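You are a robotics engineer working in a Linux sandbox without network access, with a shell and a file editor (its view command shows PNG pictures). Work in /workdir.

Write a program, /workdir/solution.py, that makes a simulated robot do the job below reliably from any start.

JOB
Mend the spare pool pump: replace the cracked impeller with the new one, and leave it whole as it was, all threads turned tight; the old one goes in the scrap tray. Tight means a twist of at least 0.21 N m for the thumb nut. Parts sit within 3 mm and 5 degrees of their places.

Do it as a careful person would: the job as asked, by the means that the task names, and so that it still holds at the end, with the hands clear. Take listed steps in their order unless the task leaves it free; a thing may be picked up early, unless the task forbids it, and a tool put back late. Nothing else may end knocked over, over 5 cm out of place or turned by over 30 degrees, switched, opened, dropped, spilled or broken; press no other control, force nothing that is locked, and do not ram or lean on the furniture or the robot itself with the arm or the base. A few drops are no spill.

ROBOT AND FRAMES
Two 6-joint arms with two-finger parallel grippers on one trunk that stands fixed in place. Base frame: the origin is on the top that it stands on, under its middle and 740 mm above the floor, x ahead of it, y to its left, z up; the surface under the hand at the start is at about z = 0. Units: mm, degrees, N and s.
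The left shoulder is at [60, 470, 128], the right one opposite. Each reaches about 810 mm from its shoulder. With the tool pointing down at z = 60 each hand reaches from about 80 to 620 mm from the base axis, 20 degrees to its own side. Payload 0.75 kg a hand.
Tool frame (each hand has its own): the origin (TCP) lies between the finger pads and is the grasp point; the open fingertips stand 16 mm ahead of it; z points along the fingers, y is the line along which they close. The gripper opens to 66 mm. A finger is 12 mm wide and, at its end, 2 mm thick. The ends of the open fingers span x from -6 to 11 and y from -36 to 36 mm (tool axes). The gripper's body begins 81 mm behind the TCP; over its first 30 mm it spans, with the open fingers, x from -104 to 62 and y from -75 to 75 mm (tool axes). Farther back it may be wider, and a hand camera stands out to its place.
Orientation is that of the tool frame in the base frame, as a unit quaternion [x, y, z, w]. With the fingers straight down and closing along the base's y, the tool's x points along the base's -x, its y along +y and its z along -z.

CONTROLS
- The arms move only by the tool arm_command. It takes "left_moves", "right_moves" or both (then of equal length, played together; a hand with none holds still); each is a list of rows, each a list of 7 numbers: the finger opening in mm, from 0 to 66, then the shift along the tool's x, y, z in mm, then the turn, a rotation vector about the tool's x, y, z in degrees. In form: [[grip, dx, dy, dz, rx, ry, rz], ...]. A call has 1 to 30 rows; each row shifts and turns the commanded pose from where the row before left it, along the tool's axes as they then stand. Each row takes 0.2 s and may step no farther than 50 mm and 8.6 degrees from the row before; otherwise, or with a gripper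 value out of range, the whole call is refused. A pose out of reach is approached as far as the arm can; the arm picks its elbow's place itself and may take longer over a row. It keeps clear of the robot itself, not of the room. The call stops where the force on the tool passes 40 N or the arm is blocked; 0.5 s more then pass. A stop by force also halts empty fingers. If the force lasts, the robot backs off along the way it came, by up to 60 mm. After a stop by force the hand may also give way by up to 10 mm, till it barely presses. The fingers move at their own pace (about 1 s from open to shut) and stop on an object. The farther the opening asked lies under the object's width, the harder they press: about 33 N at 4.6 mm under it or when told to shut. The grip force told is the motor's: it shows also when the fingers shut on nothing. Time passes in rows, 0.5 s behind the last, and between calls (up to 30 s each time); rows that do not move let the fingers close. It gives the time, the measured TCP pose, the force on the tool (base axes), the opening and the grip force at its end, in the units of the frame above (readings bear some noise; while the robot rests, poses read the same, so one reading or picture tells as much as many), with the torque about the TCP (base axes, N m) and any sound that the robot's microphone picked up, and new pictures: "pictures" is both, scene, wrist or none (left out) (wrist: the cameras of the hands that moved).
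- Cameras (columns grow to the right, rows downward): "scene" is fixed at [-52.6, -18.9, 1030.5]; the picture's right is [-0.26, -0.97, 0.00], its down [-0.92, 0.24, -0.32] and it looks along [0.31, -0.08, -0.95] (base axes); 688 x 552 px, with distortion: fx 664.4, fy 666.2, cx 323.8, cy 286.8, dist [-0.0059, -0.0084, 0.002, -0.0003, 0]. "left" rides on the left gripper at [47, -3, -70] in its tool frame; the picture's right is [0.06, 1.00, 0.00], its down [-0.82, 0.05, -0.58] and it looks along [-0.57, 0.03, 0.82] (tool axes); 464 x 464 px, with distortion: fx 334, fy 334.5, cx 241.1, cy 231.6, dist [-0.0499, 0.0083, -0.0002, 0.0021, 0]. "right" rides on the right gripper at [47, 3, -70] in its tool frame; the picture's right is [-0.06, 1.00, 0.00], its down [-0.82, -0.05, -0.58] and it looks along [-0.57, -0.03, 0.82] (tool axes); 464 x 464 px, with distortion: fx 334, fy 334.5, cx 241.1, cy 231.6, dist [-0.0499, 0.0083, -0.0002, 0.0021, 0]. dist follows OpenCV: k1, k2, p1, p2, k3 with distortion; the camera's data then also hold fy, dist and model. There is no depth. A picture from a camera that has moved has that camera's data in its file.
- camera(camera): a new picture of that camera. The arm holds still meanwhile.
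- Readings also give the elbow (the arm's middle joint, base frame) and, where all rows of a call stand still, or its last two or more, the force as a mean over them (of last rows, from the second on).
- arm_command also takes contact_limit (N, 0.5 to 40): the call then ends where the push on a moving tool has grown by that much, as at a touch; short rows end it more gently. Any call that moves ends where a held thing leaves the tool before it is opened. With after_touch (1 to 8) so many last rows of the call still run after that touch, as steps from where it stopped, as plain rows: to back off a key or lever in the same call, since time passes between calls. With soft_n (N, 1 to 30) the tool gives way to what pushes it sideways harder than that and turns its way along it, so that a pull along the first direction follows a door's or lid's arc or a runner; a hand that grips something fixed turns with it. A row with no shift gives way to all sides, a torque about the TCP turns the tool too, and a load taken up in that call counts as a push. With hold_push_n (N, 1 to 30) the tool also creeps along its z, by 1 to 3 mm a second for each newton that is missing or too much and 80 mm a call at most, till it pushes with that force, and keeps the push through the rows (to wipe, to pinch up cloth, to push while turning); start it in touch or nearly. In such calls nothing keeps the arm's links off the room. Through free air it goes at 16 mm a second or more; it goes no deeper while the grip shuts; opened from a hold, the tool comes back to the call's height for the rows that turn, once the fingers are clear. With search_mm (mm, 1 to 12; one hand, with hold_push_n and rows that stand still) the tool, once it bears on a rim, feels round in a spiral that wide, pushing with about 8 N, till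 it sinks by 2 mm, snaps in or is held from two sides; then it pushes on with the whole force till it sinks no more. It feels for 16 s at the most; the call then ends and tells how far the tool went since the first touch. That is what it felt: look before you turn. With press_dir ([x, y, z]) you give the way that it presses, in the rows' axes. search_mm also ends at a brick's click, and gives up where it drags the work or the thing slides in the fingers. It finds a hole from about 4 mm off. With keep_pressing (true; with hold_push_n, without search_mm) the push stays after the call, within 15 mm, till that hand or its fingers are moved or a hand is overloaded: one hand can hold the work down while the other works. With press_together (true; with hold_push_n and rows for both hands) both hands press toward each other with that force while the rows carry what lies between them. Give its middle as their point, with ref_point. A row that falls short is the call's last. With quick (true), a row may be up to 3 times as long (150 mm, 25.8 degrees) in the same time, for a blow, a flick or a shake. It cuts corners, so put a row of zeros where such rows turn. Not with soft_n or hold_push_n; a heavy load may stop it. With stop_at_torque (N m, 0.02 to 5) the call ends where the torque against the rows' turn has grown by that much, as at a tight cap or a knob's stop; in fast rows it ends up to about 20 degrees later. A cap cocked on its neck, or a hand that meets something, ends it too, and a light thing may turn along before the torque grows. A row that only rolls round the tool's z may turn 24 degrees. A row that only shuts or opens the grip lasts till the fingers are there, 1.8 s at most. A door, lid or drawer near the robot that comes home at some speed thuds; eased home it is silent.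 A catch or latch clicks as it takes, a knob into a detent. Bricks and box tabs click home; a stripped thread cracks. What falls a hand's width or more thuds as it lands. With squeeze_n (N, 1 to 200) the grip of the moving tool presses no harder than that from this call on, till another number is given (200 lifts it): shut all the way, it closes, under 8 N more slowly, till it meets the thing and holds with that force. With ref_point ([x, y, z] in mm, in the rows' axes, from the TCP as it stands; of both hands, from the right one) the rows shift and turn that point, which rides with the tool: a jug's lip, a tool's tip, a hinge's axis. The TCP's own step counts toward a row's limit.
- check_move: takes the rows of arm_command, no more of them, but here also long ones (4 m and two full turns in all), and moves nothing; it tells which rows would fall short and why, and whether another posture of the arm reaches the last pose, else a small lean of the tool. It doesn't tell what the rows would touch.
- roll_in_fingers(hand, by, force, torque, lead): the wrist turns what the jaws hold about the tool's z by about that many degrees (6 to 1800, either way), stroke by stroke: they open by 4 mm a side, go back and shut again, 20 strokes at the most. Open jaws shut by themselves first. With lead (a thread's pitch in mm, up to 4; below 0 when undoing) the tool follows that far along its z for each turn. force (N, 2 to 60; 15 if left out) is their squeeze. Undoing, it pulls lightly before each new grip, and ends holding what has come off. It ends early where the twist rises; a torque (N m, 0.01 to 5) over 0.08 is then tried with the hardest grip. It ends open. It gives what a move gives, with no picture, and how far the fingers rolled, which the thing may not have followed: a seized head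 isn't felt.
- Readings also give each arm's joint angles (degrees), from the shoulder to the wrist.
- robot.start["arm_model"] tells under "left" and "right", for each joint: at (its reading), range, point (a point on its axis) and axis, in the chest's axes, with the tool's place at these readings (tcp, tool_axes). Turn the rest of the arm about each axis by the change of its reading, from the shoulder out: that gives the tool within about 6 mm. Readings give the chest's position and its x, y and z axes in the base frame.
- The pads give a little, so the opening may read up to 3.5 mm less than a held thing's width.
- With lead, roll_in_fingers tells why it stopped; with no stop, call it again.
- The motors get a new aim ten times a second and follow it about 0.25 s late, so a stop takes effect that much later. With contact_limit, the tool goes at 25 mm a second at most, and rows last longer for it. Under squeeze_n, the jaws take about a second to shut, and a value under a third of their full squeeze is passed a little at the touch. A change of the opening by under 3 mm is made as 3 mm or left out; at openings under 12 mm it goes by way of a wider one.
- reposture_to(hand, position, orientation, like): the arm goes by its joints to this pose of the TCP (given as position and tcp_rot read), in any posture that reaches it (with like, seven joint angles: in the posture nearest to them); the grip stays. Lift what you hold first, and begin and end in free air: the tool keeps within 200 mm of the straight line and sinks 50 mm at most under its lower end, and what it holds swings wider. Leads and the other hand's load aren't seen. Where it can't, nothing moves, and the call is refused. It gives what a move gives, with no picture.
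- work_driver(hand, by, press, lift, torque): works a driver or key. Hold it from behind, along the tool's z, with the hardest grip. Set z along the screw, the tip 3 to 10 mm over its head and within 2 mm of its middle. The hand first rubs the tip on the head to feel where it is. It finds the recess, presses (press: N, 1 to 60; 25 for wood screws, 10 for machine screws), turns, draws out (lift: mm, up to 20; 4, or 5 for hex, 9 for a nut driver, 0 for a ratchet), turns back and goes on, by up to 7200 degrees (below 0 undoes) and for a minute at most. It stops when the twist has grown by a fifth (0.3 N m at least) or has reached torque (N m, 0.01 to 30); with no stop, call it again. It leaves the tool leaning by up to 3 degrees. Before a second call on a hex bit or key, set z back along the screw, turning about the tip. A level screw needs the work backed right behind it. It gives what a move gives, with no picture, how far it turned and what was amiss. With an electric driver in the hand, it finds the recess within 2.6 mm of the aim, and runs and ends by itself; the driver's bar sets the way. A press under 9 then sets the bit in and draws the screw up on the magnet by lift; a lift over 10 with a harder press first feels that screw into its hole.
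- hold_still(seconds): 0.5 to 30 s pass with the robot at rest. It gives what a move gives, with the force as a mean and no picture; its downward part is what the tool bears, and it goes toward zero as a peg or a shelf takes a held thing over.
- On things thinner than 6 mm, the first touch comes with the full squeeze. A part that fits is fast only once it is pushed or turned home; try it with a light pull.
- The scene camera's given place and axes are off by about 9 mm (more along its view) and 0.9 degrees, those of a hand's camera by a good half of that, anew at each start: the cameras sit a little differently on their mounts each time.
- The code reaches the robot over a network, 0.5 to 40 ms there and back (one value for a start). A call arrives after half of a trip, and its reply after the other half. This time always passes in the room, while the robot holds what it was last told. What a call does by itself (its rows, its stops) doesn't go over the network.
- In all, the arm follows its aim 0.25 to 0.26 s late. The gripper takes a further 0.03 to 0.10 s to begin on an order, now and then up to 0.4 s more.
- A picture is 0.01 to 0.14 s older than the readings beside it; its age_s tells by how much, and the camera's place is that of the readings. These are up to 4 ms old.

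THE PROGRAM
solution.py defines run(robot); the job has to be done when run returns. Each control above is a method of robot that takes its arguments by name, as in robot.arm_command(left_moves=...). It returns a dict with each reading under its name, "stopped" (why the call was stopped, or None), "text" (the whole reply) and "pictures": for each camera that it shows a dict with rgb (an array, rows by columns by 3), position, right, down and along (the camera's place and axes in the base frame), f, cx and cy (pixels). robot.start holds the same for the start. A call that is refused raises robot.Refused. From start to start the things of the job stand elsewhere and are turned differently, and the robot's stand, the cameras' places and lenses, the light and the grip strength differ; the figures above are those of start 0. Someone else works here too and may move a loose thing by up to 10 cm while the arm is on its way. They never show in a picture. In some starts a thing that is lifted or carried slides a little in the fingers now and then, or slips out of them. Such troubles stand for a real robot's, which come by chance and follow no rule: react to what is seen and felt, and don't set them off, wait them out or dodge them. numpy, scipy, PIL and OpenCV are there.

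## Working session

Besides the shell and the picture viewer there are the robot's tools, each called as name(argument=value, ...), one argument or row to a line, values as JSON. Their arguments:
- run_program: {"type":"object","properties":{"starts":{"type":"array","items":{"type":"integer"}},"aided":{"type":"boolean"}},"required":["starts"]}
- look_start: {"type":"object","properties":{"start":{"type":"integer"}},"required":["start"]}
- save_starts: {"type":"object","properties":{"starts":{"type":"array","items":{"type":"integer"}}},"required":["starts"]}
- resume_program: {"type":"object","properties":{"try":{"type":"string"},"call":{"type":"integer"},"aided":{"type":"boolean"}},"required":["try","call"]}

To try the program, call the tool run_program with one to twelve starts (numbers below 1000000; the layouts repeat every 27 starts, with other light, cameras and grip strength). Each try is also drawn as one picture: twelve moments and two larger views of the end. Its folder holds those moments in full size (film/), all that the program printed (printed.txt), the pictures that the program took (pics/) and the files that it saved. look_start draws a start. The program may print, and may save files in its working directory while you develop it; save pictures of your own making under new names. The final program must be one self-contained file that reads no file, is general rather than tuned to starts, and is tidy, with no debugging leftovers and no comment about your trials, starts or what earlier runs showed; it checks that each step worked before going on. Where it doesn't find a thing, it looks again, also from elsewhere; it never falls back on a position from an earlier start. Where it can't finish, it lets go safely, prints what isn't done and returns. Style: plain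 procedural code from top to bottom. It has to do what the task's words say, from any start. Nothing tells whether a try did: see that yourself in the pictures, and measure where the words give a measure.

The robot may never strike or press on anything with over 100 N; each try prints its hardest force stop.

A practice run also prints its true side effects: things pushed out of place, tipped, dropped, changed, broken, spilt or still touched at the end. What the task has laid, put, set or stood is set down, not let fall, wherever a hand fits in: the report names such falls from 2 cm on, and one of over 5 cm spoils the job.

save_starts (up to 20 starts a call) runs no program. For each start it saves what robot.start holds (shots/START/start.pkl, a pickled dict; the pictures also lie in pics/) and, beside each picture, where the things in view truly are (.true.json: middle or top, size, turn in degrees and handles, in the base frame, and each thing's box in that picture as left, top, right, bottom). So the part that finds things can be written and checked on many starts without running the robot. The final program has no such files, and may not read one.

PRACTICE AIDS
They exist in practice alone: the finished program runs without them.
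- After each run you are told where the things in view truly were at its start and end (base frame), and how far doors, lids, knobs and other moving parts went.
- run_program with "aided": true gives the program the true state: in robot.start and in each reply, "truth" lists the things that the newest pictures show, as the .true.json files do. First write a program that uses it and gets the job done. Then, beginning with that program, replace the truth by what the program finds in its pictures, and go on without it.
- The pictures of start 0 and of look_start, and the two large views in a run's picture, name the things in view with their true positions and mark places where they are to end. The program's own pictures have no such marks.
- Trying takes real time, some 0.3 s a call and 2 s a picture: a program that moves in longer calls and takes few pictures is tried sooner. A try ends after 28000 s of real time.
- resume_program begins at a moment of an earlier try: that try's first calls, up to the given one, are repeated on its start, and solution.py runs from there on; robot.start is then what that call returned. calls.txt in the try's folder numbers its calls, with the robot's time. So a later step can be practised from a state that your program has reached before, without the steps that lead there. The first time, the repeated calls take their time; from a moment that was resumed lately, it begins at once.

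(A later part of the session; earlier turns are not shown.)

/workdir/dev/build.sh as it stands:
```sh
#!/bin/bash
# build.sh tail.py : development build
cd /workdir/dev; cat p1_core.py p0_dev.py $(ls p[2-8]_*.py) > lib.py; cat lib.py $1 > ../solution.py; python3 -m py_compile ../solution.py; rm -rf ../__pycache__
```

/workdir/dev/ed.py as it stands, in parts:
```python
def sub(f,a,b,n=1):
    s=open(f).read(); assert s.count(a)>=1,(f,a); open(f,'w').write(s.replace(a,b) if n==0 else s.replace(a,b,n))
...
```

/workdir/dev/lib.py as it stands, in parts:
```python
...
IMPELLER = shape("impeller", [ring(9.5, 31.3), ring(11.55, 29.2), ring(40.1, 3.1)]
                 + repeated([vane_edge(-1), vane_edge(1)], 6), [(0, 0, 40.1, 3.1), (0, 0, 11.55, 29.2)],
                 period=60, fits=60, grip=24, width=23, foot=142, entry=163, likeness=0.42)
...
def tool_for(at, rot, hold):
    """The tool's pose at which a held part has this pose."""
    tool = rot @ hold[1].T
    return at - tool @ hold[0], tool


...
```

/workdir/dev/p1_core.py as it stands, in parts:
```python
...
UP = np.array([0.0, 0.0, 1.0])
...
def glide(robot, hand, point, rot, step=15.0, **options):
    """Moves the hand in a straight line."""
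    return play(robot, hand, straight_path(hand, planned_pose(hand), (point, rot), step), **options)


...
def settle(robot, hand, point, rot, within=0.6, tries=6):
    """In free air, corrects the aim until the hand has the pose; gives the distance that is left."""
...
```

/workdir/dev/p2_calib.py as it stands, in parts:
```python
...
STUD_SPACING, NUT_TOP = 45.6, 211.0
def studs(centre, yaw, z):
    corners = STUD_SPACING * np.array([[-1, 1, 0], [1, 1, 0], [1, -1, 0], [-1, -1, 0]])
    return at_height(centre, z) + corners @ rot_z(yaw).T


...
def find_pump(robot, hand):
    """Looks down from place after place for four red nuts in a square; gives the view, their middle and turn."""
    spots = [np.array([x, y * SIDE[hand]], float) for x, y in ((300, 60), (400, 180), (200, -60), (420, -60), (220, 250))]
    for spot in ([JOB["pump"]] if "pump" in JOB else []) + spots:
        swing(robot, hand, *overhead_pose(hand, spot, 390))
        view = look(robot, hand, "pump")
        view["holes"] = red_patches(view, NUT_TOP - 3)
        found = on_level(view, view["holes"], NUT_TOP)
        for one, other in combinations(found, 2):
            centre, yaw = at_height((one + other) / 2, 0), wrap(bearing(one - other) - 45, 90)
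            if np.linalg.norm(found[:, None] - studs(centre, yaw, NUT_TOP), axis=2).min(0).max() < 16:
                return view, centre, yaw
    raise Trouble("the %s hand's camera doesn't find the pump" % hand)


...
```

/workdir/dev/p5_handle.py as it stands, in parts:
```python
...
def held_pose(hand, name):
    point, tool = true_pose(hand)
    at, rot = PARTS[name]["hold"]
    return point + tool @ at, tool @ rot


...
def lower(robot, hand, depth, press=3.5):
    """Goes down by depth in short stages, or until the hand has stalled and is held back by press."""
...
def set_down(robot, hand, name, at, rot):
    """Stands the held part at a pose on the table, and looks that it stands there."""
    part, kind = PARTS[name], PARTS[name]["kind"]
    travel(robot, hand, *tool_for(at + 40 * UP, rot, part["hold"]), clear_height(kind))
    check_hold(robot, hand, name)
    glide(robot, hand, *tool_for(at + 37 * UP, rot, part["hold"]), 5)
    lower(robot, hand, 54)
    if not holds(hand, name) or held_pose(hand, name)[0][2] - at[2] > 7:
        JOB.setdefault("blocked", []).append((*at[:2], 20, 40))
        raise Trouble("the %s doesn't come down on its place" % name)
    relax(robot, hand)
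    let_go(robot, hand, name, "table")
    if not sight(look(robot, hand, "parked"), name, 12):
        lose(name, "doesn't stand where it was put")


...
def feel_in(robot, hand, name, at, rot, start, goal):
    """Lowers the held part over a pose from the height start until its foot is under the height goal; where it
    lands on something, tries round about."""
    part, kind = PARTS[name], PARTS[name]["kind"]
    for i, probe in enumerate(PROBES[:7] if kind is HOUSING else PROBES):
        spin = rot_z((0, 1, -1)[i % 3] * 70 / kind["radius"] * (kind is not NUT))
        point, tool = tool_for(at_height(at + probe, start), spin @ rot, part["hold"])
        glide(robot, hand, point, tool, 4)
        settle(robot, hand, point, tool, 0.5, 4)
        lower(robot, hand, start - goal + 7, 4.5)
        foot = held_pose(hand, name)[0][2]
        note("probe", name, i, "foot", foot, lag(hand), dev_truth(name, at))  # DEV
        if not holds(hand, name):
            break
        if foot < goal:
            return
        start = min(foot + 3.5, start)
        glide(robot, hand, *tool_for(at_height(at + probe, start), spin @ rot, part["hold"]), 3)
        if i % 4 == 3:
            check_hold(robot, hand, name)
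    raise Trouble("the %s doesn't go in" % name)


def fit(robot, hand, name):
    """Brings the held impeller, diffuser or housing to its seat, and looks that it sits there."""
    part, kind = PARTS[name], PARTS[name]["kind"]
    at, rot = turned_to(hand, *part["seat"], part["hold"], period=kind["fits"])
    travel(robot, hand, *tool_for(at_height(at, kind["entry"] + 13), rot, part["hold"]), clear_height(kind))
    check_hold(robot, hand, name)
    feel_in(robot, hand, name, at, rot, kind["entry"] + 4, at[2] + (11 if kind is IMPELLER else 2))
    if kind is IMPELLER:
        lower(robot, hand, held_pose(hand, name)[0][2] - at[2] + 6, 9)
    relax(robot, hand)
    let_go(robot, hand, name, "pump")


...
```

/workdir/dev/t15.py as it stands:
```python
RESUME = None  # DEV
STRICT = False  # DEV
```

```bash
cd /workdir/dev; cat vm.py tools.py; python3 vm.py 3 1 1 '/workdir/runs/027_start12/views/000[3579]_pump.pkl' '/workdir/runs/027_start12/views/0011_pump.pkl'; cd ../runs; echo; grep -B26 -A6 "TROUBLE" 027_start8/notes.txt | cut -c1-230; grep -B26 -A40 "isn't in its seat" 027_start5/notes.txt | cut -c1-230
```

```text
#!/usr/bin/env python3
# vm.py cols scale gamma patterns...
import sys; sys.path.insert(0,'/workdir/dev')
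from tools import *
fs=[f for p in sys.argv[4:] for f in sorted(glob.glob(p))]
ims=[]
for f in fs:
    im=draw(vload(f),[],float(sys.argv[2]),gamma=float(sys.argv[3])); cv2.putText(im,f.split('/')[-1][:-4],(3,12),0,0.45,(0,255,0),1); ims.append(im)
save(ims,int(sys.argv[1]))
import sys,glob; sys.path.insert(0,'/workdir/dev')
import lib
from lib import *
lib.note=lambda *a:print(*[("%.2f" % v if isinstance(v, (float, np.floating)) else v) for v in a])
from PIL import Image
def vload(f,state=None):
    v,A,J=pickle.load(open(f,'rb'))
    if state: A,_,J,_=pickle.load(open(state,'rb'))
    ARM.update(A); JOB.update(J)
    if v['hand'] and state:
        a=A[v['hand']]; v=corrected(v,a['offset'],a['shift'],a['mount'])
    return v
def circ(c,r,z,n=72):
    t=np.linspace(0,2*np.pi,n); return at_height(c,z)+r*np.c_[np.cos(t),np.sin(t),0*t]
def draw(v,curves,scale=3,crop=None,gamma=1.0,dots=True):
    im=cv2.resize((255*(v['rgb']/255.)**gamma).astype(np.uint8),None,fx=scale,fy=scale,interpolation=cv2.INTER_CUBIC)
    cols=[(0,255,0),(0,255,255),(255,255,0),(255,0,255),(80,160,255),(255,128,0),(255,255,255)]
    for i,c in enumerate(curves):
        uv=(project(v,c)+0.5)*scale-0.5
        for u in uv:
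            if np.all(np.abs(u)<5000): cv2.circle(im,(int(round(u[0])),int(round(u[1]))),1,cols[i%7],-1)
    if crop: im=im[crop[1]*scale:crop[3]*scale,crop[0]*scale:crop[2]*scale]
    return im
def save(ims,cols=3,name='/workdir/pics/m.png'):
    h=max(i.shape[0] for i in ims); w=max(i.shape[1] for i in ims)
    W=np.zeros((h*((len(ims)+cols-1)//cols),w*min(cols,len(ims)),3),np.uint8)
    for k,i in enumerate(ims): W[h*(k//cols):h*(k//cols)+i.shape[0],w*(k%cols):w*(k%cols)+i.shape[1]]=i
    Image.fromarray(W).save(name)
def fitcirc(vs,c,r,z,gamma=0.5,win=3,img=None,arc=None):
    """refine r,z of a circle with known centre by edge strength over views"""
    G=[]
    for v in vs:
        g=gaussian_filter((img(v) if img else brightness(v)**gamma),0.8); G.append(np.hypot(*np.gradient(g)))
    best=[]
    for rr in r+np.arange(-win,win,0.2):
        for zz in z+np.arange(-win,win,0.2):
            best.append((sum(np.sqrt(sample(g,project(v,circ(c,rr,zz)))).mean() for v,g in zip(vs,G)),rr,zz))
    return np.array(max(best))
def rect(v,c,yaw,z,half=50,res=0.125,gamma=0.7,grid=10):
    u,w=np.meshgrid(np.arange(-half,half,res),-np.arange(-half,half,res))
    P=at_height(c,z)+np.stack([u,w,0*u],-1)@rot_z(yaw).T
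    uv=project(v,P).astype(np.float32)
    im=cv2.remap((255*(v['rgb']/255.)**gamma).astype(np.uint8),uv[...,0],uv[...,1],cv2.INTER_CUBIC)
    if grid:
        for a in np.arange(-(half//grid)*grid,half,grid):
            for b in np.arange(-(half//grid)*grid,half,grid):
                cv2.drawMarker(im,(int((a+half)/res),int((half-b)/res)),(0,255,0) if a and b else (255,0,0),cv2.MARKER_CROSS,5)
    return im
def overlay(v,kind,at,rot,scale=2,gamma=0.7):
    s=in_sight(v,kind,at,rot); P=at+kind['points']@rot.T
    return draw(v,[P[s],P[:0],P[:0],P[~s]],scale,gamma=gamma)
def ang(rot): return bearing(rot[:,0])
def tiltv(rot): return np.degrees(rot[:2,2])

[349 762s]   lower [111.25 145.9   64.27] [ 0.71 -1.67 -0.27] [1.7, -0.8, 2.5]
[350 763s]   lower [111.11 145.8   61.27] [ 0.57 -1.77  0.09] [1.2, -0.5, 2.2]
[351 764s]   lower [111.17 146.89  56.81] [ 0.63 -0.67 -0.98] [0.7, 0.0, 2.5]
[352 765s]   lower [111.31 146.27  55.02] [ 0.77 -1.29  0.59] [1.5, -1.6, 2.7]
[353 766s]   lower [110.66 146.98  51.59] [ 0.12 -0.59  0.54] [1.1, -1.9, 3.0]
[354 767s]   lower [110.77 146.27  47.8 ] [ 0.23 -1.29  0.13] [0.2, -1.1, 3.0]
[355 768s]   lower [111.12 145.57  46.82] [ 0.58 -2.    2.52] [0.1, -3.4, 8.7]
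[356 769s]   lower [111.37 144.3   46.46] [ 0.83 -3.27  5.54] [-0.2, 1.0, 17.0]
[360 773s] sight diffuser score 0.45 q 0.84 [110.16 148.69  -1.5 ] -30.86 [-0.01 -0.42] moved [-0.28  1.22 -1.24] TRUE [110.0, 152.0] z[0.0, 46.0] yaw -120.0 tilt 0
[360 773s] CHECKPOINT s10
[360 773s] PICK left old impeller 0.00
[362 778s] sight old impeller score 0.69 q 0.84 [380.99  62.31 141.63] -0.89 [-0.26 -0.07] moved [ 0.29  0.14 -0.37] TRUE [383.0, 71.0] z[142.0, 173.0] yaw -90.0 tilt 0
[363 779s] settle 0 [ 2.2  -0.13 -2.4 ] [-0.13 -0.04  0.38] [ 0.07 -0.16 -0.4  -0.04  0.44 -0.18]
[364 780s] settle 1 [-1.35 -0.28 -0.13] [ 0.09  0.11 -0.05] [ 0.02 -0.13 -0.46 -0.05  0.42 -0.21]
[366 782s] around old impeller q 0.84 [ 0.01 -0.05  0.14] [-0.05 -0.05  0.13]
[366 782s] settle 0 [-0.3  -1.08  0.26] [-0.05 -0.41 -0.34] [-0.06 -0.17 -0.34 -0.02  0.47 -0.13]
[367 784s] settle 1 [-0.27  0.12  0.37] [ 0.06  0.05 -0.1 ] [-0.06 -0.17 -0.3  -0.02  0.41 -0.09]
[368 785s] closed old impeller 21.70 [-0.48  1.21  0.56] 33.00
[369 787s] lifted 21.70 [ -0.43   1.17 -14.76] [-5.1, 5.9, -12.4]
[370 788s] lifted 21.70 [ 0.1   0.62 -3.85] [-6.3, 8.9, -7.2]
[371 788s] hold old impeller q 0.83 [ 1.83 -0.23  7.9 ] d [-2.52 -0.22  0.88] [-0.03 -2.04 -0.05] at [382.02  61.28 172.09] -0.76 TRUE [384.0, 70.0] z[171.0, 204.0] yaw -90.0 tilt 1
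[371 788s] parking old impeller 4.52 [120. -90.   0.]
[373 794s] hold old impeller q 0.83 [ 1.92 -0.3   7.97] d [ 0.08 -0.02  0.07] [-0.12 -0.01 -0.02] at [119.53 -90.5   46.19] -7.99 TRUE [125.0, -87.0] z[49.0, 81.0] yaw -97.0 tilt 1
[375 795s]   lower [121.   -91.87  73.89] [-0.41 -0.15  8.37] [1.2, -11.7, 1.7]
[376 796s]   lower [121.1  -92.11  67.49] [-0.32 -0.39  5.34] [0.6, -10.9, 1.0]
[377 797s]   lower [120.4  -91.92  66.13] [-1.02 -0.2   7.36] [0.1, -5.8, 3.6]
[377 797s] TROUBLE take_off old impeller the old impeller doesn't come down on its place
[377 797s] CHECKPOINT trouble377
[377 797s] parking old impeller 1.20 [250. 310.   0.]
[379 804s] hold old impeller q 0.82 [ 1.78 -0.16  8.22] d [-0.03  0.13  0.26] [-0.04  0.25  2.24] at [251.85 312.47  39.71] 8.75 TRUE [248.0, 318.0] z[39.0, 71.0] yaw -81.0 tilt 1
[381 806s]   lower [252.42 310.01  66.01] [0.7  1.12 0.22] [1.2, -0.5, 2.9]
[382 807s]   lower [253.6  309.25  63.04] [1.88 0.37 0.62] [1.8, -0.8, 3.5]
[383 808s]   lower [253.66 309.    59.33] [1.94 0.11 0.29] [2.0, -0.3, 2.8]
--
[387 811s]   lower [253.02 309.87  46.09] [1.3  0.98 0.55] [1.4, -1.0, 2.6]
[388 812s]   lower [252.88 310.    42.97] [1.16 1.11 0.81] [2.1, 0.2, 2.7]
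[389 813s]   lower [253.86 309.47  38.98] [2.14 0.58 0.19] [2.0, 0.3, 2.9]
[390 814s]   lower [253.62 309.52  35.97] [1.9  0.63 0.55] [1.9, 0.0, 3.7]
[391 815s]   lower [253.86 309.89  32.75] [2.14 1.   0.71] [0.9, -0.5, 3.5]
[392 816s]   lower [253.67 309.91  32.06] [1.95 1.02 3.39] [0.5, 1.3, 18.3]
[393 817s]   lower [254.51 309.55  31.8 ] [2.79 0.66 6.51] [-2.0, 2.2, 26.2]
[397 821s] sight old impeller score 0.65 q 0.85 [250.75 310.41   0.16] 10.40 [-0.27 -0.1 ] moved [-0.33  0.1  -0.59] TRUE [247.0, 317.0] z[0.0, 31.0] yaw -79.0 tilt 0
[397 821s] CHECKPOINT s11
[401 832s] sight scrap tray score 0.73 q 0.90 [ 357.12 -286.52   -1.05] -0.94 [ 0. -0.] moved [-0.64 12.06 -0.96] TRUE [363.0, -279.0] z[0.0, 30.0] yaw -90.0 tilt 0
[401 832s] in tray? [-116.14  595.1     1.21]
[401 832s] PICK left old impeller 0.00
[405 844s] sight old impeller score 0.71 q 0.86 [251.05 310.57   0.13] 10.42 [-0.29 -0.08] moved [ 0.29  0.16 -0.03] TRUE [247.0, 317.0] z[0.0, 31.0] yaw -79.0 tilt 0
[406 845s] settle 0 [ 1.76 -0.32  0.07] [ 0.3   0.27 -0.07] [ 0.05 -0.55  0.1   0.02  0.1   0.04]
[407 846s] settle 1 [0.77 0.42 1.85] [-0.21 -0.39 -0.18] [ 0.1  -0.36  0.08  0.06  0.11  0.14]
[409 848s] around old impeller q 0.82 [ 0.15  0.04 -0.18] [ 0.05  0.05 -0.14]
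[409 848s] settle 0 [-1.3  -0.54 -0.55] [ 0.24 -0.25  0.24] [-0.12 -0.44  0.04  0.16  0.14 -0.22]
[410 849s] settle 1 [-1.7   1.4  -0.87] [0.38 0.4  0.13] [-0.13 -0.48 -0.01  0.18  0.01 -0.29]
[411 850s] settle 2 [ 0.66 -0.25  2.17] [-0.43 -0.41  0.02] [-0.08 -0.25 -0.05  0.14  0.05 -0.23]
[412 851s] settle 3 [ 0.23  0.53 -0.12] [ 0.11  0.   -0.02] [-0.05 -0.26 -0.04  0.19  0.03 -0.23]
[413 852s] closed old impeller 21.70 [-0.71 -0.21 -0.61] 33.10
[414 853s] lifted 21.70 [-1.36 -0.12 -0.28] [-0.8, 0.8, -6.2]
[415 854s] hold old impeller q 0.84 [2.92 0.1  5.84] d [-0.71  0.26 -1.16] [-0.39 -0.31 -0.07] at [250.65 310.74  13.83] 10.47 TRUE [247.0, 317.0] z[14.0, 45.0] yaw -79.0 tilt 0
[415 854s] parking old impeller 7.68 [260. -70.   0.]
[418 863s] hold old impeller q 0.83 [2.99 0.26 6.06] d [0.13 0.1  0.21] [0.14 0.12 0.09] at [259.7  -70.38  41.  ] -119.27 TRUE [264.0, -65.0] z[43.0, 75.0] yaw 151.0 tilt 1
[420 865s]   lower [256.85 -71.37  67.29] [-0.14 -1.05  3.62] [5.9, -17.0, 1.1]
[420 865s] TROUBLE scrap old impeller the old impeller doesn't come down on its place
[420 865s] CHECKPOINT trouble420
[420 865s] parking old impeller 1.20 [250. 310.   0.]
[423 874s] hold old impeller q 0.84 [ 2.96 -0.39  6.08] d [-0.11 -0.64  0.03] [-0.04 -0.19  0.09] at [249.47 309.26  38.55] 10.04 TRUE [246.0, 316.0] z[38.0, 70.0] yaw -80.0 tilt 0
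[425 876s]   lower [252.81 307.36  63.9 ] [ 0.24 -1.04  0.21] [1.0, -1.7, 2.6]
[426 876s]   lower [252.38 307.7   60.19] [-0.19 -0.7  -0.13] [0.5, -0.8, 3.2]
[427 877s]   lower [252.26 308.05  56.48] [-0.31 -0.35 -0.46] [0.9, -0.1, 2.9]
--
[519 1016s] settle 1 [-0.21  0.49  0.82] [ 0.21 -0.1  -0.12] [ 0.08 -0.1  -0.04 -0.03  0.07  0.26]
[521 1019s] around new impeller q 0.83 [ 0.08 -0.12  0.23] [ 0.01 -0.03  0.11]
[521 1019s] settle 0 [-0.24 -1.03  0.21] [ 0.18 -0.38  0.14] [ 0.02 -0.15  0.11  0.05  0.05 -0.  ]
[522 1020s] settle 1 [-1.3  -0.16 -2.36] [ 0.2  -0.07  0.09] [-0.06 -0.25  0.1   0.1   0.09 -0.13]
[523 1021s] settle 2 [-0.94  0.71 -1.39] [-0.03  0.18  0.1 ] [-0.06 -0.23 -0.05  0.02  0.22 -0.15]
[524 1022s] settle 3 [-0.77  1.22 -1.04] [0.2  0.08 0.  ] [-0.07 -0.21 -0.16  0.01  0.23 -0.15]
[525 1023s] closed new impeller 21.30 [0.37 0.5  0.45] 33.10
[526 1024s] lifted 21.30 [-0.14  2.02 -2.44] [0.0, 1.1, -5.1]
[527 1025s] hold new impeller q 0.85 [1.69 0.08 6.57] d [-1.91  0.2  -0.43] [-0.28 -0.25 -0.08] at [188.8   -1.24   7.95] 9.07 TRUE [192.0, 3.0] z[10.0, 41.0] yaw 159.0 tilt 0
[529 1030s] hold new impeller q 0.86 [ 1.85 -0.1   5.95] d [ 0.2  -0.15 -0.63] [-0.07  0.08  0.04] at [382.72  63.63 176.73] 59.34 TRUE [385.0, 72.0] z[176.0, 208.0] yaw -150.0 tilt 0
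[530 1031s] settle 0 [ 2.32  0.12 -1.36] [0.22 0.25 0.12] [ 0.09 -0.81  0.71 -0.03 -0.28 -0.08]
[531 1032s] settle 1 [-0.66  0.01 -0.34] [-0.02  0.    0.01] [ 0.07 -0.72  0.53 -0.04 -0.17 -0.11]
[532 1033s] settle 2 [-0.27  0.1  -1.14] [-0.08 -0.11 -0.18] [ 0.06 -0.58  0.19 -0.02  0.08 -0.05]
[533 1034s] settle 3 [-0.94  1.34  1.08] [ 0.39  0.07 -0.02] [ 0.04 -0.55  0.22  0.05 -0.12 -0.05]
[534 1034s] settle 4 [ 0.06  0.32 -0.29] [ 0.19 -0.09  0.15] [ 0.03 -0.55  0.21  0.12 -0.14 -0.11]
[535 1036s]   lower [382.17  61.34 193.55] [-0.32 -0.04 -0.06] [11.8, -13.9, 4.4]
[536 1036s]   lower [382.47  61.22 192.05] [-0.02 -0.16  1.47] [12.3, -15.5, 5.4]
[537 1037s]   lower [382.14  61.66 188.58] [-0.35  0.28  1.03] [11.7, -14.6, 4.5]
[538 1038s]   lower [382.74  60.93 186.21] [ 0.24 -0.44  1.69] [11.3, -16.3, 3.5]
[539 1039s]   lower [382.43  60.99 181.61] [-0.06 -0.39  0.13] [11.3, -16.8, 4.2]
[540 1040s]   lower [382.32  61.17 181.33] [-0.17 -0.2   2.88] [10.8, -14.9, 5.9]
[541 1041s]   lower [382.2   61.35 181.28] [-0.29 -0.03  5.87] [10.2, -14.4, 6.5]
[541 1041s] probe new impeller 0 foot 151.32 [-0.29 -0.03  5.87] TRUE [383.0, 71.0] z[150.0, 183.0] yaw -150.0 tilt 1
[542 1042s]   lower [382.2   61.44 181.31] [-0.3   0.06  9.  ] [8.7, -13.2, 8.9]
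[546 1046s] sight new impeller score 0.70 q 0.85 [381.27  62.21 151.17] 59.16 [-0.23  0.26] moved [ 0.04  0.03 -0.29] TRUE [383.0, 71.0] z[151.0, 182.0] yaw -150.0 tilt 0
[546 1046s] FITTED new impeller True [ 0.27 -0.05  9.41] -0.08 [-0.23  0.26]
[546 1046s] TROUBLE put_in new impeller the new impeller isn't in its seat
[546 1046s] CHECKPOINT trouble546
[546 1046s] PICK left new impeller 0.00
[548 1049s] sight new impeller score 0.74 q 0.84 [381.02  62.26 150.98] 59.15 [-0.15  0.21] moved [-0.25  0.04 -0.19] TRUE [383.0, 71.0] z[151.0, 182.0] yaw -150.0 tilt 0
[549 1051s] settle 0 [-1.61  0.62  3.85] [-0.56 -0.33 -0.32] [-0.02  0.24 -0.69  0.06  0.41  0.06]
[550 1052s] settle 1 [-0.65  0.35  1.35] [ 0.13 -0.03  0.15] [-0.05  0.24 -0.58  0.1   0.27 -0.02]
[552 1054s] around new impeller q 0.81 [0.22 0.01 0.03] [-0.01 -0.06  0.19]
[406 807s] settle 2 [ 0.91 -0.76  0.44] [-0.24 -0.11  0.07] [-0.09  0.1  -0.48 -0.13  0.11 -0.1 ]
[408 809s] around new impeller q 0.79 [-0.21  0.03  0.02] [-0.01  0.09 -0.05]
[408 809s] settle 0 [0.79 2.04 1.49] [ 0.18 -0.35  0.17] [-0.18  0.01 -0.09  0.09 -0.07 -0.24]
[409 810s] settle 1 [0.84 0.91 0.54] [0.19 0.11 0.17] [-0.12 -0.01 -0.    0.01 -0.09 -0.07]
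[410 811s] settle 2 [ 0.73 -1.11 -1.61] [ 0.02 -0.09  0.16] [-0.08 -0.02 -0.14  0.03  0.06  0.03]
[411 812s] settle 3 [-0.9  -1.76 -1.18] [-0.25  0.35 -0.18] [-0.05 -0.01 -0.26 -0.08  0.03  0.05]
[412 813s] closed new impeller 21.40 [-0.19  0.3   0.31] 33.00
[413 814s] lifted 21.40 [-1.16 -1.09 -1.95] [0.7, -0.6, -5.8]
[414 815s] hold new impeller q 0.82 [3.92 0.02 6.08] d [ 0.5  -0.16 -0.92] [ 0.38  0.19 -0.58] at [175.34 -72.11  11.33] -15.93 TRUE [188.0, -71.0] z[11.0, 42.0] yaw -46.0 tilt 0
[416 822s] hold new impeller q 0.79 [4.15 0.75 5.87] d [ 0.16  0.8  -0.21] [-0.36 -0.16 -2.04] at [334.98 -37.27 174.49] -118.49 TRUE [348.0, -36.0] z[174.0, 205.0] yaw -149.0 tilt 0
[417 823s] settle 0 [ 0.87 -0.56  0.36] [-0.01  0.06 -0.11] [ 0.04 -0.06 -0.12 -0.11 -0.08  0.06]
[418 824s] settle 1 [ 0.16 -0.25 -1.04] [-0.    0.07 -0.23] [ 0.06 -0.04 -0.23 -0.13 -0.01 -0.03]
[419 825s] settle 2 [-0.04 -0.55 -0.84] [-0.05  0.18 -0.23] [ 0.09 -0.02 -0.32 -0.17  0.01 -0.1 ]
[420 826s] settle 3 [ 1.18  1.34 -0.6 ] [ 0.44 -0.15  0.28] [ 0.12 -0.03 -0.36 -0.23  0.24  0.03]
[421 827s] settle 4 [-0.35 -0.66 -0.39] [-0.38  0.03  0.13] [ 0.1  -0.07 -0.31 -0.16  0.1   0.08]
[422 828s]   lower [337.67 -35.12 195.31] [0.1  0.01 1.89] [8.3, 12.5, 4.4]
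[423 829s]   lower [337.57 -35.29 188.89] [-0.01 -0.16 -1.14] [10.2, 15.0, 5.1]
[424 830s]   lower [338.08 -34.79 187.7 ] [0.5  0.34 1.07] [8.9, 14.2, 3.4]
[425 831s]   lower [337.57 -34.87 185.93] [-0.01  0.26  2.7 ] [8.6, 12.5, 5.9]
[426 832s]   lower [337.98 -34.46 182.43] [0.4  0.67 2.59] [9.4, 13.3, 5.9]
[427 832s]   lower [337.77 -34.85 181.93] [0.19 0.27 5.49] [9.1, 13.3, 6.5]
[427 832s] probe new impeller 0 foot 151.70 [0.19 0.27 5.49] TRUE [348.0, -35.0] z[151.0, 183.0] yaw -150.0 tilt 0
[428 833s]   lower [337.47 -34.65 181.22] [-0.11  0.47  7.8 ] [7.5, 10.7, 8.5]
[429 834s]   lower [337.36 -34.75 181.25] [-0.21  0.38 10.84] [7.5, 10.2, 8.5]
[433 838s] sight new impeller score 0.65 q 0.79 [334.41 -36.91 151.17] -120.51 [-0.33  0.25] moved [-0.07  0.01  0.38] TRUE [348.0, -35.0] z[150.0, 182.0] yaw -150.0 tilt 0
[433 838s] FITTED new impeller True [-0.49 -0.3   8.55] -0.26 [-0.33  0.25]
[433 838s] TROUBLE put_in new impeller the new impeller isn't in its seat
[433 838s] CHECKPOINT trouble433
[433 838s] PICK right new impeller 0.83
[435 842s] sight new impeller score 0.71 q 0.80 [334.41 -37.23 150.93] -120.56 [-0.34  0.19] moved [-0.   -0.32 -0.24] TRUE [348.0, -35.0] z[150.0, 182.0] yaw -150.0 tilt 0
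[436 843s] settle 0 [ 0.23  1.19 -0.04] [-0.12 -0.05  0.02] [ 0.03 -0.4   0.27 -0.08 -0.2   0.05]
[438 846s] around new impeller q 0.81 [ 0.35  0.28 -0.12] [ 0.05 -0.06  0.05]
[438 846s] settle 0 [-1.03  0.19 -0.48] [ 0.02 -0.44 -0.3 ] [-0.01 -0.23 -0.12 -0.08  0.18 -0.18]
[439 847s] settle 1 [-1.63 -1.58  0.69] [-0.09  0.24  0.1 ] [-0.01 -0.06 -0.34 -0.15  0.16 -0.14]
[440 848s] settle 2 [-0.61 -0.59  1.3 ] [ 0.17 -0.01  0.09] [-0.01  0.08 -0.49 -0.19  0.22 -0.1 ]
[441 849s] settle 3 [ 0.78 -1.41  1.13] [ 0.03 -0.47 -0.04] [-0.01  0.26 -0.72 -0.04  0.38 -0.1 ]
[442 850s] closed new impeller 21.80 [-0.6  0.1 -0.1] 33.50
[443 851s] lifted 21.80 [-0.6  -0.56 -8.07] [-5.0, -6.9, -5.4]
[444 852s] lifted 21.80 [-0.2  -0.12 -2.05] [-7.8, -11.0, -5.9]
[445 853s] hold new impeller q 0.81 [2.84 0.67 8.3 ] d [-0.65  1.15  1.29] [-1.15  0.01 -0.04] at [334.99 -37.24 173.79] -120.41 TRUE [348.0, -36.0] z[173.0, 205.0] yaw -150.0 tilt 1
[447 855s] hold new impeller q 0.81 [2.69 0.8  8.12] d [-0.23  0.14 -0.17] [-0.03 -0.17  0.03] at [334.18 -36.93 174.15] -120.23 TRUE [347.0, -35.0] z[174.0, 205.0] yaw -150.0 tilt 0
[448 856s] settle 0 [-0.34  0.32 -1.27] [-0.14  0.21 -0.  ] [-0.02  0.11 -0.62 -0.11  0.27 -0.12]
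[449 857s] settle 1 [ 0.46  0.01 -1.59] [-0.14 -0.04 -0.18] [-0.02  0.07 -0.67 -0.06  0.33 -0.17]
[450 858s] settle 2 [-0.34 -0.49  0.81] [-0.25  0.15  0.01] [-0.02 -0.   -0.48 -0.05  0.09 -0.16]
[451 859s] settle 3 [ 0.05  0.22 -0.76] [ 0.17 -0.15  0.07] [-0.02  0.09 -0.7  -0.05  0.31 -0.15]
[452 860s]   lower [336.65 -34.81 194.37] [ 0.1   0.22 -0.8 ] [10.7, 16.1, 5.0]
[453 861s]   lower [336.95 -34.41 191.98] [0.4  0.63 0.2 ] [9.9, 14.2, 5.4]
[454 862s]   lower [336.24 -35.09 190.59] [-0.31 -0.05  2.21] [8.8, 12.8, 5.4]
[455 863s]   lower [336.24 -34.97 185.28] [-0.31  0.06  0.29] [9.8, 14.6, 4.0]
[456 864s]   lower [336.34 -35.06 183.38] [-0.21 -0.03  1.79] [8.0, 11.2, 5.7]
[457 865s]   lower [336.45 -34.65 178.57] [-0.1   0.38  0.37] [8.7, 13.8, 5.6]
[457 865s] probe new impeller 0 foot 146.23 [-0.1   0.38  0.37] TRUE [348.0, -35.0] z[145.0, 177.0] yaw -150.0 tilt 0
[458 866s]   lower [336.15 -34.93 175.39] [-0.39  0.1   0.39] [10.0, 14.7, 3.6]
[459 867s]   lower [336.15 -34.93 175.2 ] [-0.39  0.1   3.4 ] [8.7, 13.1, 6.0]
[460 868s]   lower [335.95 -35.22 175.32] [-0.6  -0.19  6.73] [6.6, 11.4, 7.7]
[464 872s] sight new impeller score 0.69 q 0.80 [334.44 -36.82 142.99] -120.37 [-0.05 -0.11] moved [ 0.22 -0.24  0.05] TRUE [348.0, -35.0] z[142.0, 173.0] yaw -150.0 tilt 0
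[464 872s] FITTED new impeller True [-0.46 -0.22  0.37] -0.12 [-0.05 -0.11]
[464 872s] CHECKPOINT s13
[464 872s] PICK right diffuser 1.43
[466 877s] sight diffuser score 0.50 q 0.88 [ 300.74 -219.74   -0.11] -36.20 [0.27 0.2 ] moved [ 0.15 -0.15  0.14] TRUE [313.0, -219.0] z[0.0, 46.0] yaw -126.0 tilt 0
[467 878s] settle 0 [3.18 2.06 1.  ] [ 0.01 -0.15 -0.17] [ 0.03 -0.24 -0.11  0.04  0.12 -0.26]
[468 879s] settle 1 [-0.02  1.3   1.34] [ 0.21 -0.02  0.17] [ 0.   -0.22 -0.03 -0.03  0.08 -0.18]
[470 881s] around diffuser q 0.88 [ 0.08  0.23 -0.1 ] [0.11 0.02 0.03]
[470 881s] settle 0 [-0.78  0.03  0.18] [-0.1   0.03  0.49] [-0.11 -0.05 -0.27  0.05  0.33  0.03]
[471 883s] closed diffuser 38.60 [ 0.32 -0.1  -0.79] 33.00
[472 884s] lifted 38.60 [-1.69 -1.72 -0.6 ] [-1.7, 0.2, -6.0]
[473 885s] hold diffuser q 0.85 [2.64 0.7  6.62] d [-0.93  0.73 -0.38] [-0.   -0.1   0.48] at [ 298.88 -220.34   12.65] -36.06 TRUE [311.0, -219.0] z[13.0, 59.0] yaw -126.0 tilt 0
```

View /workdir/pics/m.png

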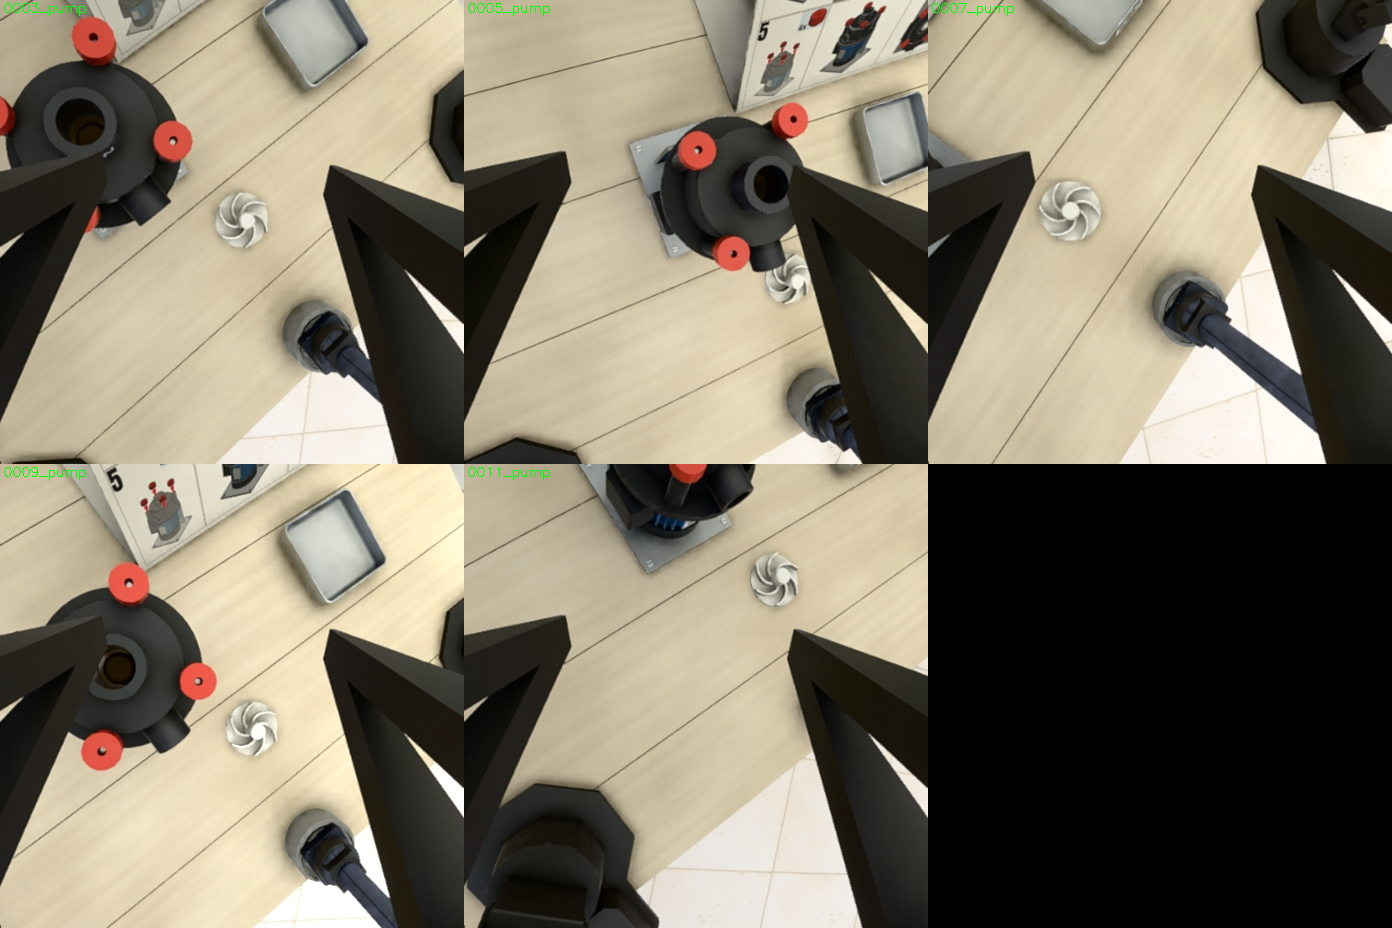

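```bash
cd /workdir/runs; for s in 2 5 22 4 8 15 16 21; do echo "== $s"; grep -E "probe (new imp|diffuser|housing)|FITTED" 027_start$s/notes.txt | cut -c1-150 | awk '{$1="";$2=""; print}' ; grep -A2 "closed old impeller" 027_start$s/notes.txt | grep lifted | head -2;  done; echo; for s in 2 5 22 4 8 15 16 21; do echo -n "$s: "; for n in first second third fourth; do echo -n "$(grep -c "probe $n" 027_start$s/notes.txt) "; done; echo -n " starts: "; grep "\] start " 027_start$s/notes.txt | awk '{printf "%s ", $4}'; echo; done
```

```text
== 2
  probe new impeller 0 foot 155.91 [-0.25 -0.75 6.88] TRUE [383.0, 71.0] z[155.0, 187.0] yaw -30.0 tilt 1
  probe new impeller 1 foot 158.17 [-0.81 0.01 4.91] TRUE [384.0, 71.0] z[158.0, 189.0] yaw -28.0 tilt 0
  probe new impeller 2 foot 147.19 [-0.33 -1.26 -0.26] TRUE [384.0, 71.0] z[147.0, 178.0] yaw -31.0 tilt 0
  FITTED new impeller True [-0.27 0.76 0.18] -1.60 [0.03 0.01]
  probe diffuser 0 foot 138.62 [ 0.11 -0.21 3.29] TRUE [382.0, 71.0] z[138.0, 185.0] yaw -90.0 tilt 0
  FITTED diffuser True [-0.59 0.49 0. ] -0.25 [ 0.19 -0.07]
  probe housing 0 foot 138.72 [0.38 0.48 3.68] TRUE [370.0, 71.0] z[138.0, 224.0] yaw -90.0 tilt 0
  FITTED housing True [-0.18 1.26 -0.41] -0.05 [ 0.21 -0.05]
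[367 805s] lifted 21.70 [-0.56  0.74 -1.43] [-6.7, 8.5, -5.2]
[401 856s] lifted 20.90 [-0.11 -0.75 -3.42] [-0.3, 0.8, -4.6]
== 5
  probe new impeller 0 foot 151.70 [0.19 0.27 5.49] TRUE [348.0, -35.0] z[151.0, 183.0] yaw -150.0 tilt 0
  FITTED new impeller True [-0.49 -0.3 8.55] -0.26 [-0.33 0.25]
  probe new impeller 0 foot 146.23 [-0.1 0.38 0.37] TRUE [348.0, -35.0] z[145.0, 177.0] yaw -150.0 tilt 0
  FITTED new impeller True [-0.46 -0.22 0.37] -0.12 [-0.05 -0.11]
  probe diffuser 0 foot 138.49 [-0.53 0.74 5.05] TRUE [348.0, -34.0] z[138.0, 184.0] yaw -90.0 tilt 0
  FITTED diffuser True [-0.83 0.12 0.21] 0.46 [0.07 0.02]
  probe housing 0 foot 139.02 [-0.95 0.87 6.92] TRUE [334.0, -36.0] z[138.0, 225.0] yaw -90.0 tilt 1
  FITTED housing True [ 0.67 -0.98 0.2 ] 0.06 [0.25 0.35]
[333 683s] lifted 21.80 [ 0.52  1.07 -8.12] [-3.4, -7.3, -6.9]
[334 684s] lifted 21.80 [ 0.32  0.81 -3.2 ] [-4.5, -7.6, -4.9]
== 22
  probe new impeller 0 foot 143.82 [ 0.73 -0.23 0.37] TRUE [348.0, -35.0] z[143.0, 175.0] yaw -30.0 tilt 1
  FITTED new impeller True [-0.02 -0.53 0.15] -0.38 [ 0.29 -0.13]
  probe diffuser 0 foot 138.60 [ 0.39 -0.02 4.83] TRUE [348.0, -35.0] z[138.0, 186.0] yaw -60.0 tilt 1
  FITTED diffuser True [-0.46 -0.19 0.13] -0.05 [-0.12 0.28]
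  probe housing 0 foot 202.12 [ 0.38 -1.27 6.37] TRUE [335.0, -36.0] z[201.0, 289.0] yaw -92.0 tilt 1
  probe housing 1 foot 200.20 [-1.73 -0.38 5.03] TRUE [335.0, -35.0] z[199.0, 287.0] yaw -91.0 tilt 1
  probe housing 2 foot 202.85 [ 0.18 -0.39 5.7 ] TRUE [336.0, -34.0] z[202.0, 290.0] yaw -93.0 tilt 1
  probe housing 3 foot 201.83 [ 0.18 -0.99 6.2 ] TRUE [335.0, -35.0] z[201.0, 288.0] yaw -92.0 tilt 0
  probe housing 4 foot 139.79 [-0.29 -0.6 6.28] TRUE [334.0, -35.0] z[138.0, 226.0] yaw -91.0 tilt 1
  FITTED housing True [-0.73 -0.42 -0.04] -0.23 [-0.01 0.4 ]
[359 786s] lifted 21.80 [-0.02 -1.69 -0.07] [-8.1, -13.8, -6.8]
[395 835s] lifted 21.80 [ 0.32 -1.69 -0.78] [-0.7, -0.8, -4.6]
== 4
  probe new impeller 0 foot 153.79 [-0.12 0.22 4.82] TRUE [383.0, 70.0] z[154.0, 185.0] yaw 30.0 tilt 0
  probe new impeller 1 foot 142.70 [-0.33 0.18 -2.86] TRUE [384.0, 71.0] z[143.0, 175.0] yaw 32.0 tilt 0
  FITTED new impeller True [ 0.61 -0.41 0.35] 1.84 [-0.02 0.21]
  probe diffuser 0 foot 152.42 [0.93 0.93 5.7 ] TRUE [385.0, 73.0] z[152.0, 199.0] yaw -92.0 tilt 1
  probe diffuser 1 foot 143.64 [0.23 0.29 7.64] TRUE [385.0, 71.0] z[143.0, 191.0] yaw -91.0 tilt 1
  probe diffuser 2 foot 144.03 [ 0.08 -0.39 7.02] TRUE [384.0, 72.0] z[144.0, 191.0] yaw -94.0 tilt 1
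  probe diffuser 3 foot 142.07 [ 0.38 -0.39 4.83] TRUE [383.0, 72.0] z[141.0, 189.0] yaw -92.0 tilt 1
  probe diffuser 4 foot 138.37 [ 0.47 -0.38 6.06] TRUE [383.0, 71.0] z[138.0, 185.0] yaw -88.0 tilt 1
  FITTED diffuser True [-0.12 0.29 -0.26] 1.38 [0.15 0.05]
  probe housing 0 foot 138.73 [0.41 1.43 6.4 ] TRUE [370.0, 71.0] z[138.0, 225.0] yaw -90.0 tilt 1
  FITTED housing True [ 0.46 1.41 -0.02] -0.05 [ 0.36 -0.08]
[398 894s] lifted 21.60 [-1.76 -0.03  1.44] [-9.9, 13.0, -7.0]
[434 948s] lifted 21.90 [-0.8  -0.73 -1.97] [1.2, -0.3, -6.1]
== 8
  probe new impeller 0 foot 151.32 [-0.29 -0.03 5.87] TRUE [383.0, 71.0] z[150.0, 183.0] yaw -150.0 tilt 1
  FITTED new impeller True [ 0.27 -0.05 9.41] -0.08 [-0.23 0.26]
  probe new impeller 0 foot 155.10 [-0.43 -0.31 4.78] TRUE [383.0, 71.0] z[155.0, 187.0] yaw -150.0 tilt 1
  probe new impeller 1 foot 144.65 [-0.86 0.25 -1.39] TRUE [384.0, 71.0] z[145.0, 176.0] yaw -148.0 tilt 0
  FITTED new impeller True [0.36 0.03 0.08] 1.27 [-0.22 -0.07]
  probe diffuser 0 foot 137.87 [ 0.22 -1.7 3.64] TRUE [383.0, 70.0] z[138.0, 185.0] yaw -90.0 tilt 0
  FITTED diffuser True [-0.26 0.45 0.14] -0.52 [-0.1 -0.24]
  probe housing 0 foot 138.32 [-0.39 -1.37 7.1 ] TRUE [370.0, 70.0] z[138.0, 225.0] yaw -90.0 tilt 0
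  FITTED housing True [-1.01 -0.56 0.05] -0.20 [ 0. -0.21]
[369 787s] lifted 21.70 [ -0.43   1.17 -14.76] [-5.1, 5.9, -12.4]
[370 788s] lifted 21.70 [ 0.1   0.62 -3.85] [-6.3, 8.9, -7.2]
== 15
  probe new impeller 0 foot 155.70 [0.2 0.34 5.94] TRUE [348.0, -36.0] z[155.0, 187.0] yaw -150.0 tilt 1
  probe new impeller 1 foot 152.09 [-0.99 -0.57 4.79] TRUE [348.0, -35.0] z[151.0, 183.0] yaw -148.0 tilt 1
  FITTED new impeller True [-0.06 -0.03 0.5 ] 1.02 [0.8 0.77]
  probe diffuser 0 foot 143.93 [0.79 0.29 7.64] TRUE [350.0, -35.0] z[142.0, 191.0] yaw -90.0 tilt 2
  probe diffuser 1 foot 144.43 [-0.61 0.01 7.25] TRUE [350.0, -35.0] z[143.0, 191.0] yaw -88.0 tilt 1
  probe diffuser 2 foot 143.81 [ 0.3 -0.77 5.96] TRUE [348.0, -34.0] z[142.0, 190.0] yaw -91.0 tilt 1
  probe diffuser 3 foot 143.01 [ 1.51 -0.47 6.31] TRUE [348.0, -34.0] z[141.0, 190.0] yaw -90.0 tilt 1
  probe diffuser 4 foot 138.67 [ 0.3 -0.36 6.53] TRUE [347.0, -35.0] z[138.0, 185.0] yaw -89.0 tilt 0
  FITTED diffuser True [-0.61 -0.35 -0.16] -1.92 [ 0.11 -0.01]
  probe housing 0 foot 138.61 [0.92 0.94 5.64] TRUE [334.0, -36.0] z[138.0, 224.0] yaw -90.0 tilt 0
  FITTED housing True [-0.4 -1.25 -0.19] 0.13 [0.33 0.26]
[351 766s] lifted 21.80 [ 0.69 -0.78 -6.09] [-5.1, -8.0, -6.6]
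[382 809s] lifted 21.80 [-0.53 -1.98  1.24] [-0.4, 0.3, -5.3]
== 16
  probe new impeller 0 foot 155.91 [-0.25 0.45 6.52] TRUE [347.0, -36.0] z[155.0, 187.0] yaw 30.0 tilt 1
  probe new impeller 1 foot 145.84 [-0.08 -0.08 -0.11] TRUE [348.0, -35.0] z[145.0, 176.0] yaw 32.0 tilt 0
  FITTED new impeller True [ 0.49 0.26 -0.02] 1.98 [-0.02 -0.1 ]
  probe diffuser 0 foot 138.47 [-0.11 0.97 3.93] TRUE [347.0, -35.0] z[138.0, 185.0] yaw -90.0 tilt 1
  FITTED diffuser True [-0.88 -0.01 -0.07] 0.25 [ 0.21 -0.03]
  probe housing 0 foot 138.40 [0.9 0.66 5.41] TRUE [334.0, -35.0] z[138.0, 224.0] yaw -90.0 tilt 0
  FITTED housing True [-0.99 -1.53 -0.15] -0.01 [0.31 0.18]
[365 790s] lifted 21.80 [-1.08  0.14 -3.44] [-6.2, -11.1, -6.6]
[396 836s] lifted 21.40 [-0.46 -1.   -0.33] [0.5, -0.6, -5.3]
== 21
  probe new impeller 0 foot 147.93 [-0. 0.21 1.72] TRUE [278.0, 36.0] z[147.0, 179.0] yaw -30.0 tilt 1
  FITTED new impeller True [-0.18 0.36 0.3 ] -0.04 [-0.02 -0.05]
  probe diffuser 0 foot 142.42 [-0.4 -0.39 5.03] TRUE [277.0, 35.0] z[141.0, 190.0] yaw -90.0 tilt 1
  probe diffuser 1 foot 142.22 [-0.5 -0.1 5.35] TRUE [278.0, 35.0] z[141.0, 190.0] yaw -88.0 tilt 2
  probe diffuser 2 foot 138.26 [ 0.4 -0.4 6.97] TRUE [277.0, 36.0] z[138.0, 184.0] yaw -91.0 tilt 0
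  FITTED diffuser True [0.33 0.09 0.06] -0.26 [ 0.07 -0.24]
  probe housing 0 foot 139.14 [ 0.51 -0.89 5.92] TRUE [263.0, 36.0] z[138.0, 225.0] yaw -90.0 tilt 0
  FITTED housing True [0.33 0.95 0. ] 0.03 [ 0.16 -0.35]
[338 707s] lifted 21.80 [-0.49  0.19 -3.59] [-4.1, 8.4, -5.1]
[374 766s] lifted 20.70 [-0.27 -1.14 -1.99] [-0.6, -0.4, -5.6]

2: 1 3 5 3  starts: 0 0 0 0 
5: 1 2 1 1  starts: 0 0 0 0 
22: 4 1 2 7  starts: 0 0 0 0 
4: 1 2 1 1  starts: 0 0 0 0 
8: 1 3 12 1  starts: 0 0 0 0 
15: 5 1 5 13  starts: 0 0 0 0 
16: 3 3 7 1  starts: 0 0 0 0 
21: 1 1 1 1  starts: 0 0 0 0 
```

```bash
cd /workdir/dev; cat ed.py; python3 - <<'E'
from ed import *
sub('p2_calib.py','''    """Looks down from place after place for four red nuts in a square; gives the view, their middle and turn."""''','''    """Looks down from place after place for red nuts at three corners of their square; gives the view, the
    square's middle and its turn."""''')
sub('p2_calib.py','''            if np.linalg.norm(found[:, None] - studs(centre, yaw, NUT_TOP), axis=2).min(0).max() < 16:''','''            if np.sum(np.linalg.norm(found[:, None] - studs(centre, yaw, NUT_TOP), axis=2).min(0) < 16) >= 3:''')
sub('p5_handle.py','''    glide(robot, hand, *tool_for(at + 37 * UP, rot, part["hold"]), 5)
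    lower(robot, hand, 54)
''','''    glide(robot, hand, *tool_for(at + 37 * UP, rot, part["hold"]), 5)
    settle(robot, hand, *tool_for(at + 37 * UP, rot, part["hold"]), 2.5, 2)
    lower(robot, hand, 27, 7.5)
    if held_pose(hand, name)[0][2] - at[2] < 17:
        lower(robot, hand, 27)
''')
sub('p5_handle.py','''        lower(robot, hand, start - goal + 7, 4.5)''','''        lower(robot, hand, start - goal + 7, 7 if kind is IMPELLER else 4.5)''')
sub('p5_handle.py','''at[2] + (11 if kind is IMPELLER else 2))
    if kind is IMPELLER:
        lower(robot, hand, held_pose(hand, name)[0][2] - at[2] + 6, 9)
''','''at[2] + 2)
''')
E
grep -h "hold \(diffuser\|new impeller\|old impeller\)" ../runs/027_*/notes.txt | sed 's/.*hold //' | awk '{print}' | cut -c1-170 | grep -E "\[ *-?[0-9.]+ +-?[0-9.]+ +-?[1-9]\.[0-9 ]*\] at" | head -30; grep -h "around" ../runs/027_*/notes.txt | grep -E " -?[1-9]\.[0-9 ]*\]$" | cut -c1-120
```

```text
def sub(f,a,b,n=1):
    s=open(f).read(); assert s.count(a)>=1,(f,a); open(f,'w').write(s.replace(a,b) if n==0 else s.replace(a,b,n))
def cut(f,a,b,new):
    s=open(f).read(); i=s.index(a); j=s.index(b,i) if b else len(s); open(f,'w').write(s[:i]+new+s[j:])
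diffuser q 0.90 [4.03 0.22 8.02] d [-0.03  0.33  0.04] [ 0.28 -0.01  2.8 ] at [371.68  55.86 146.89] -4.50 TRUE [383.0, 72.0] z[147.0, 193.0] yaw -93.0 tilt 0
new impeller q 0.79 [4.15 0.75 5.87] d [ 0.16  0.8  -0.21] [-0.36 -0.16 -2.04] at [334.98 -37.27 174.49] -118.49 TRUE [348.0, -36.0] z[174.0, 205.0] yaw -149.0 tilt 0
old impeller q 0.82 [ 1.78 -0.16  8.22] d [-0.03  0.13  0.26] [-0.04  0.25  2.24] at [251.85 312.47  39.71] 8.75 TRUE [248.0, 318.0] z[39.0, 71.0] yaw -81.0 tilt 1
old impeller q 0.85 [2.97 0.   6.8 ] d [ 0.38 -0.27  0.22] [ 0.11 -0.02  4.03] at [97.81 38.96 41.78] 110.83 TRUE [100.0, 42.0] z[44.0, 76.0] yaw 21.0 tilt 1
[455 918s] around diffuser q 0.91 [ 0.04 -0.26  0.24] [-0.25 -0.06  3.  ]
```

```bash
cd /workdir/dev; ./build.sh t15.py
```

```text
(no output)
```

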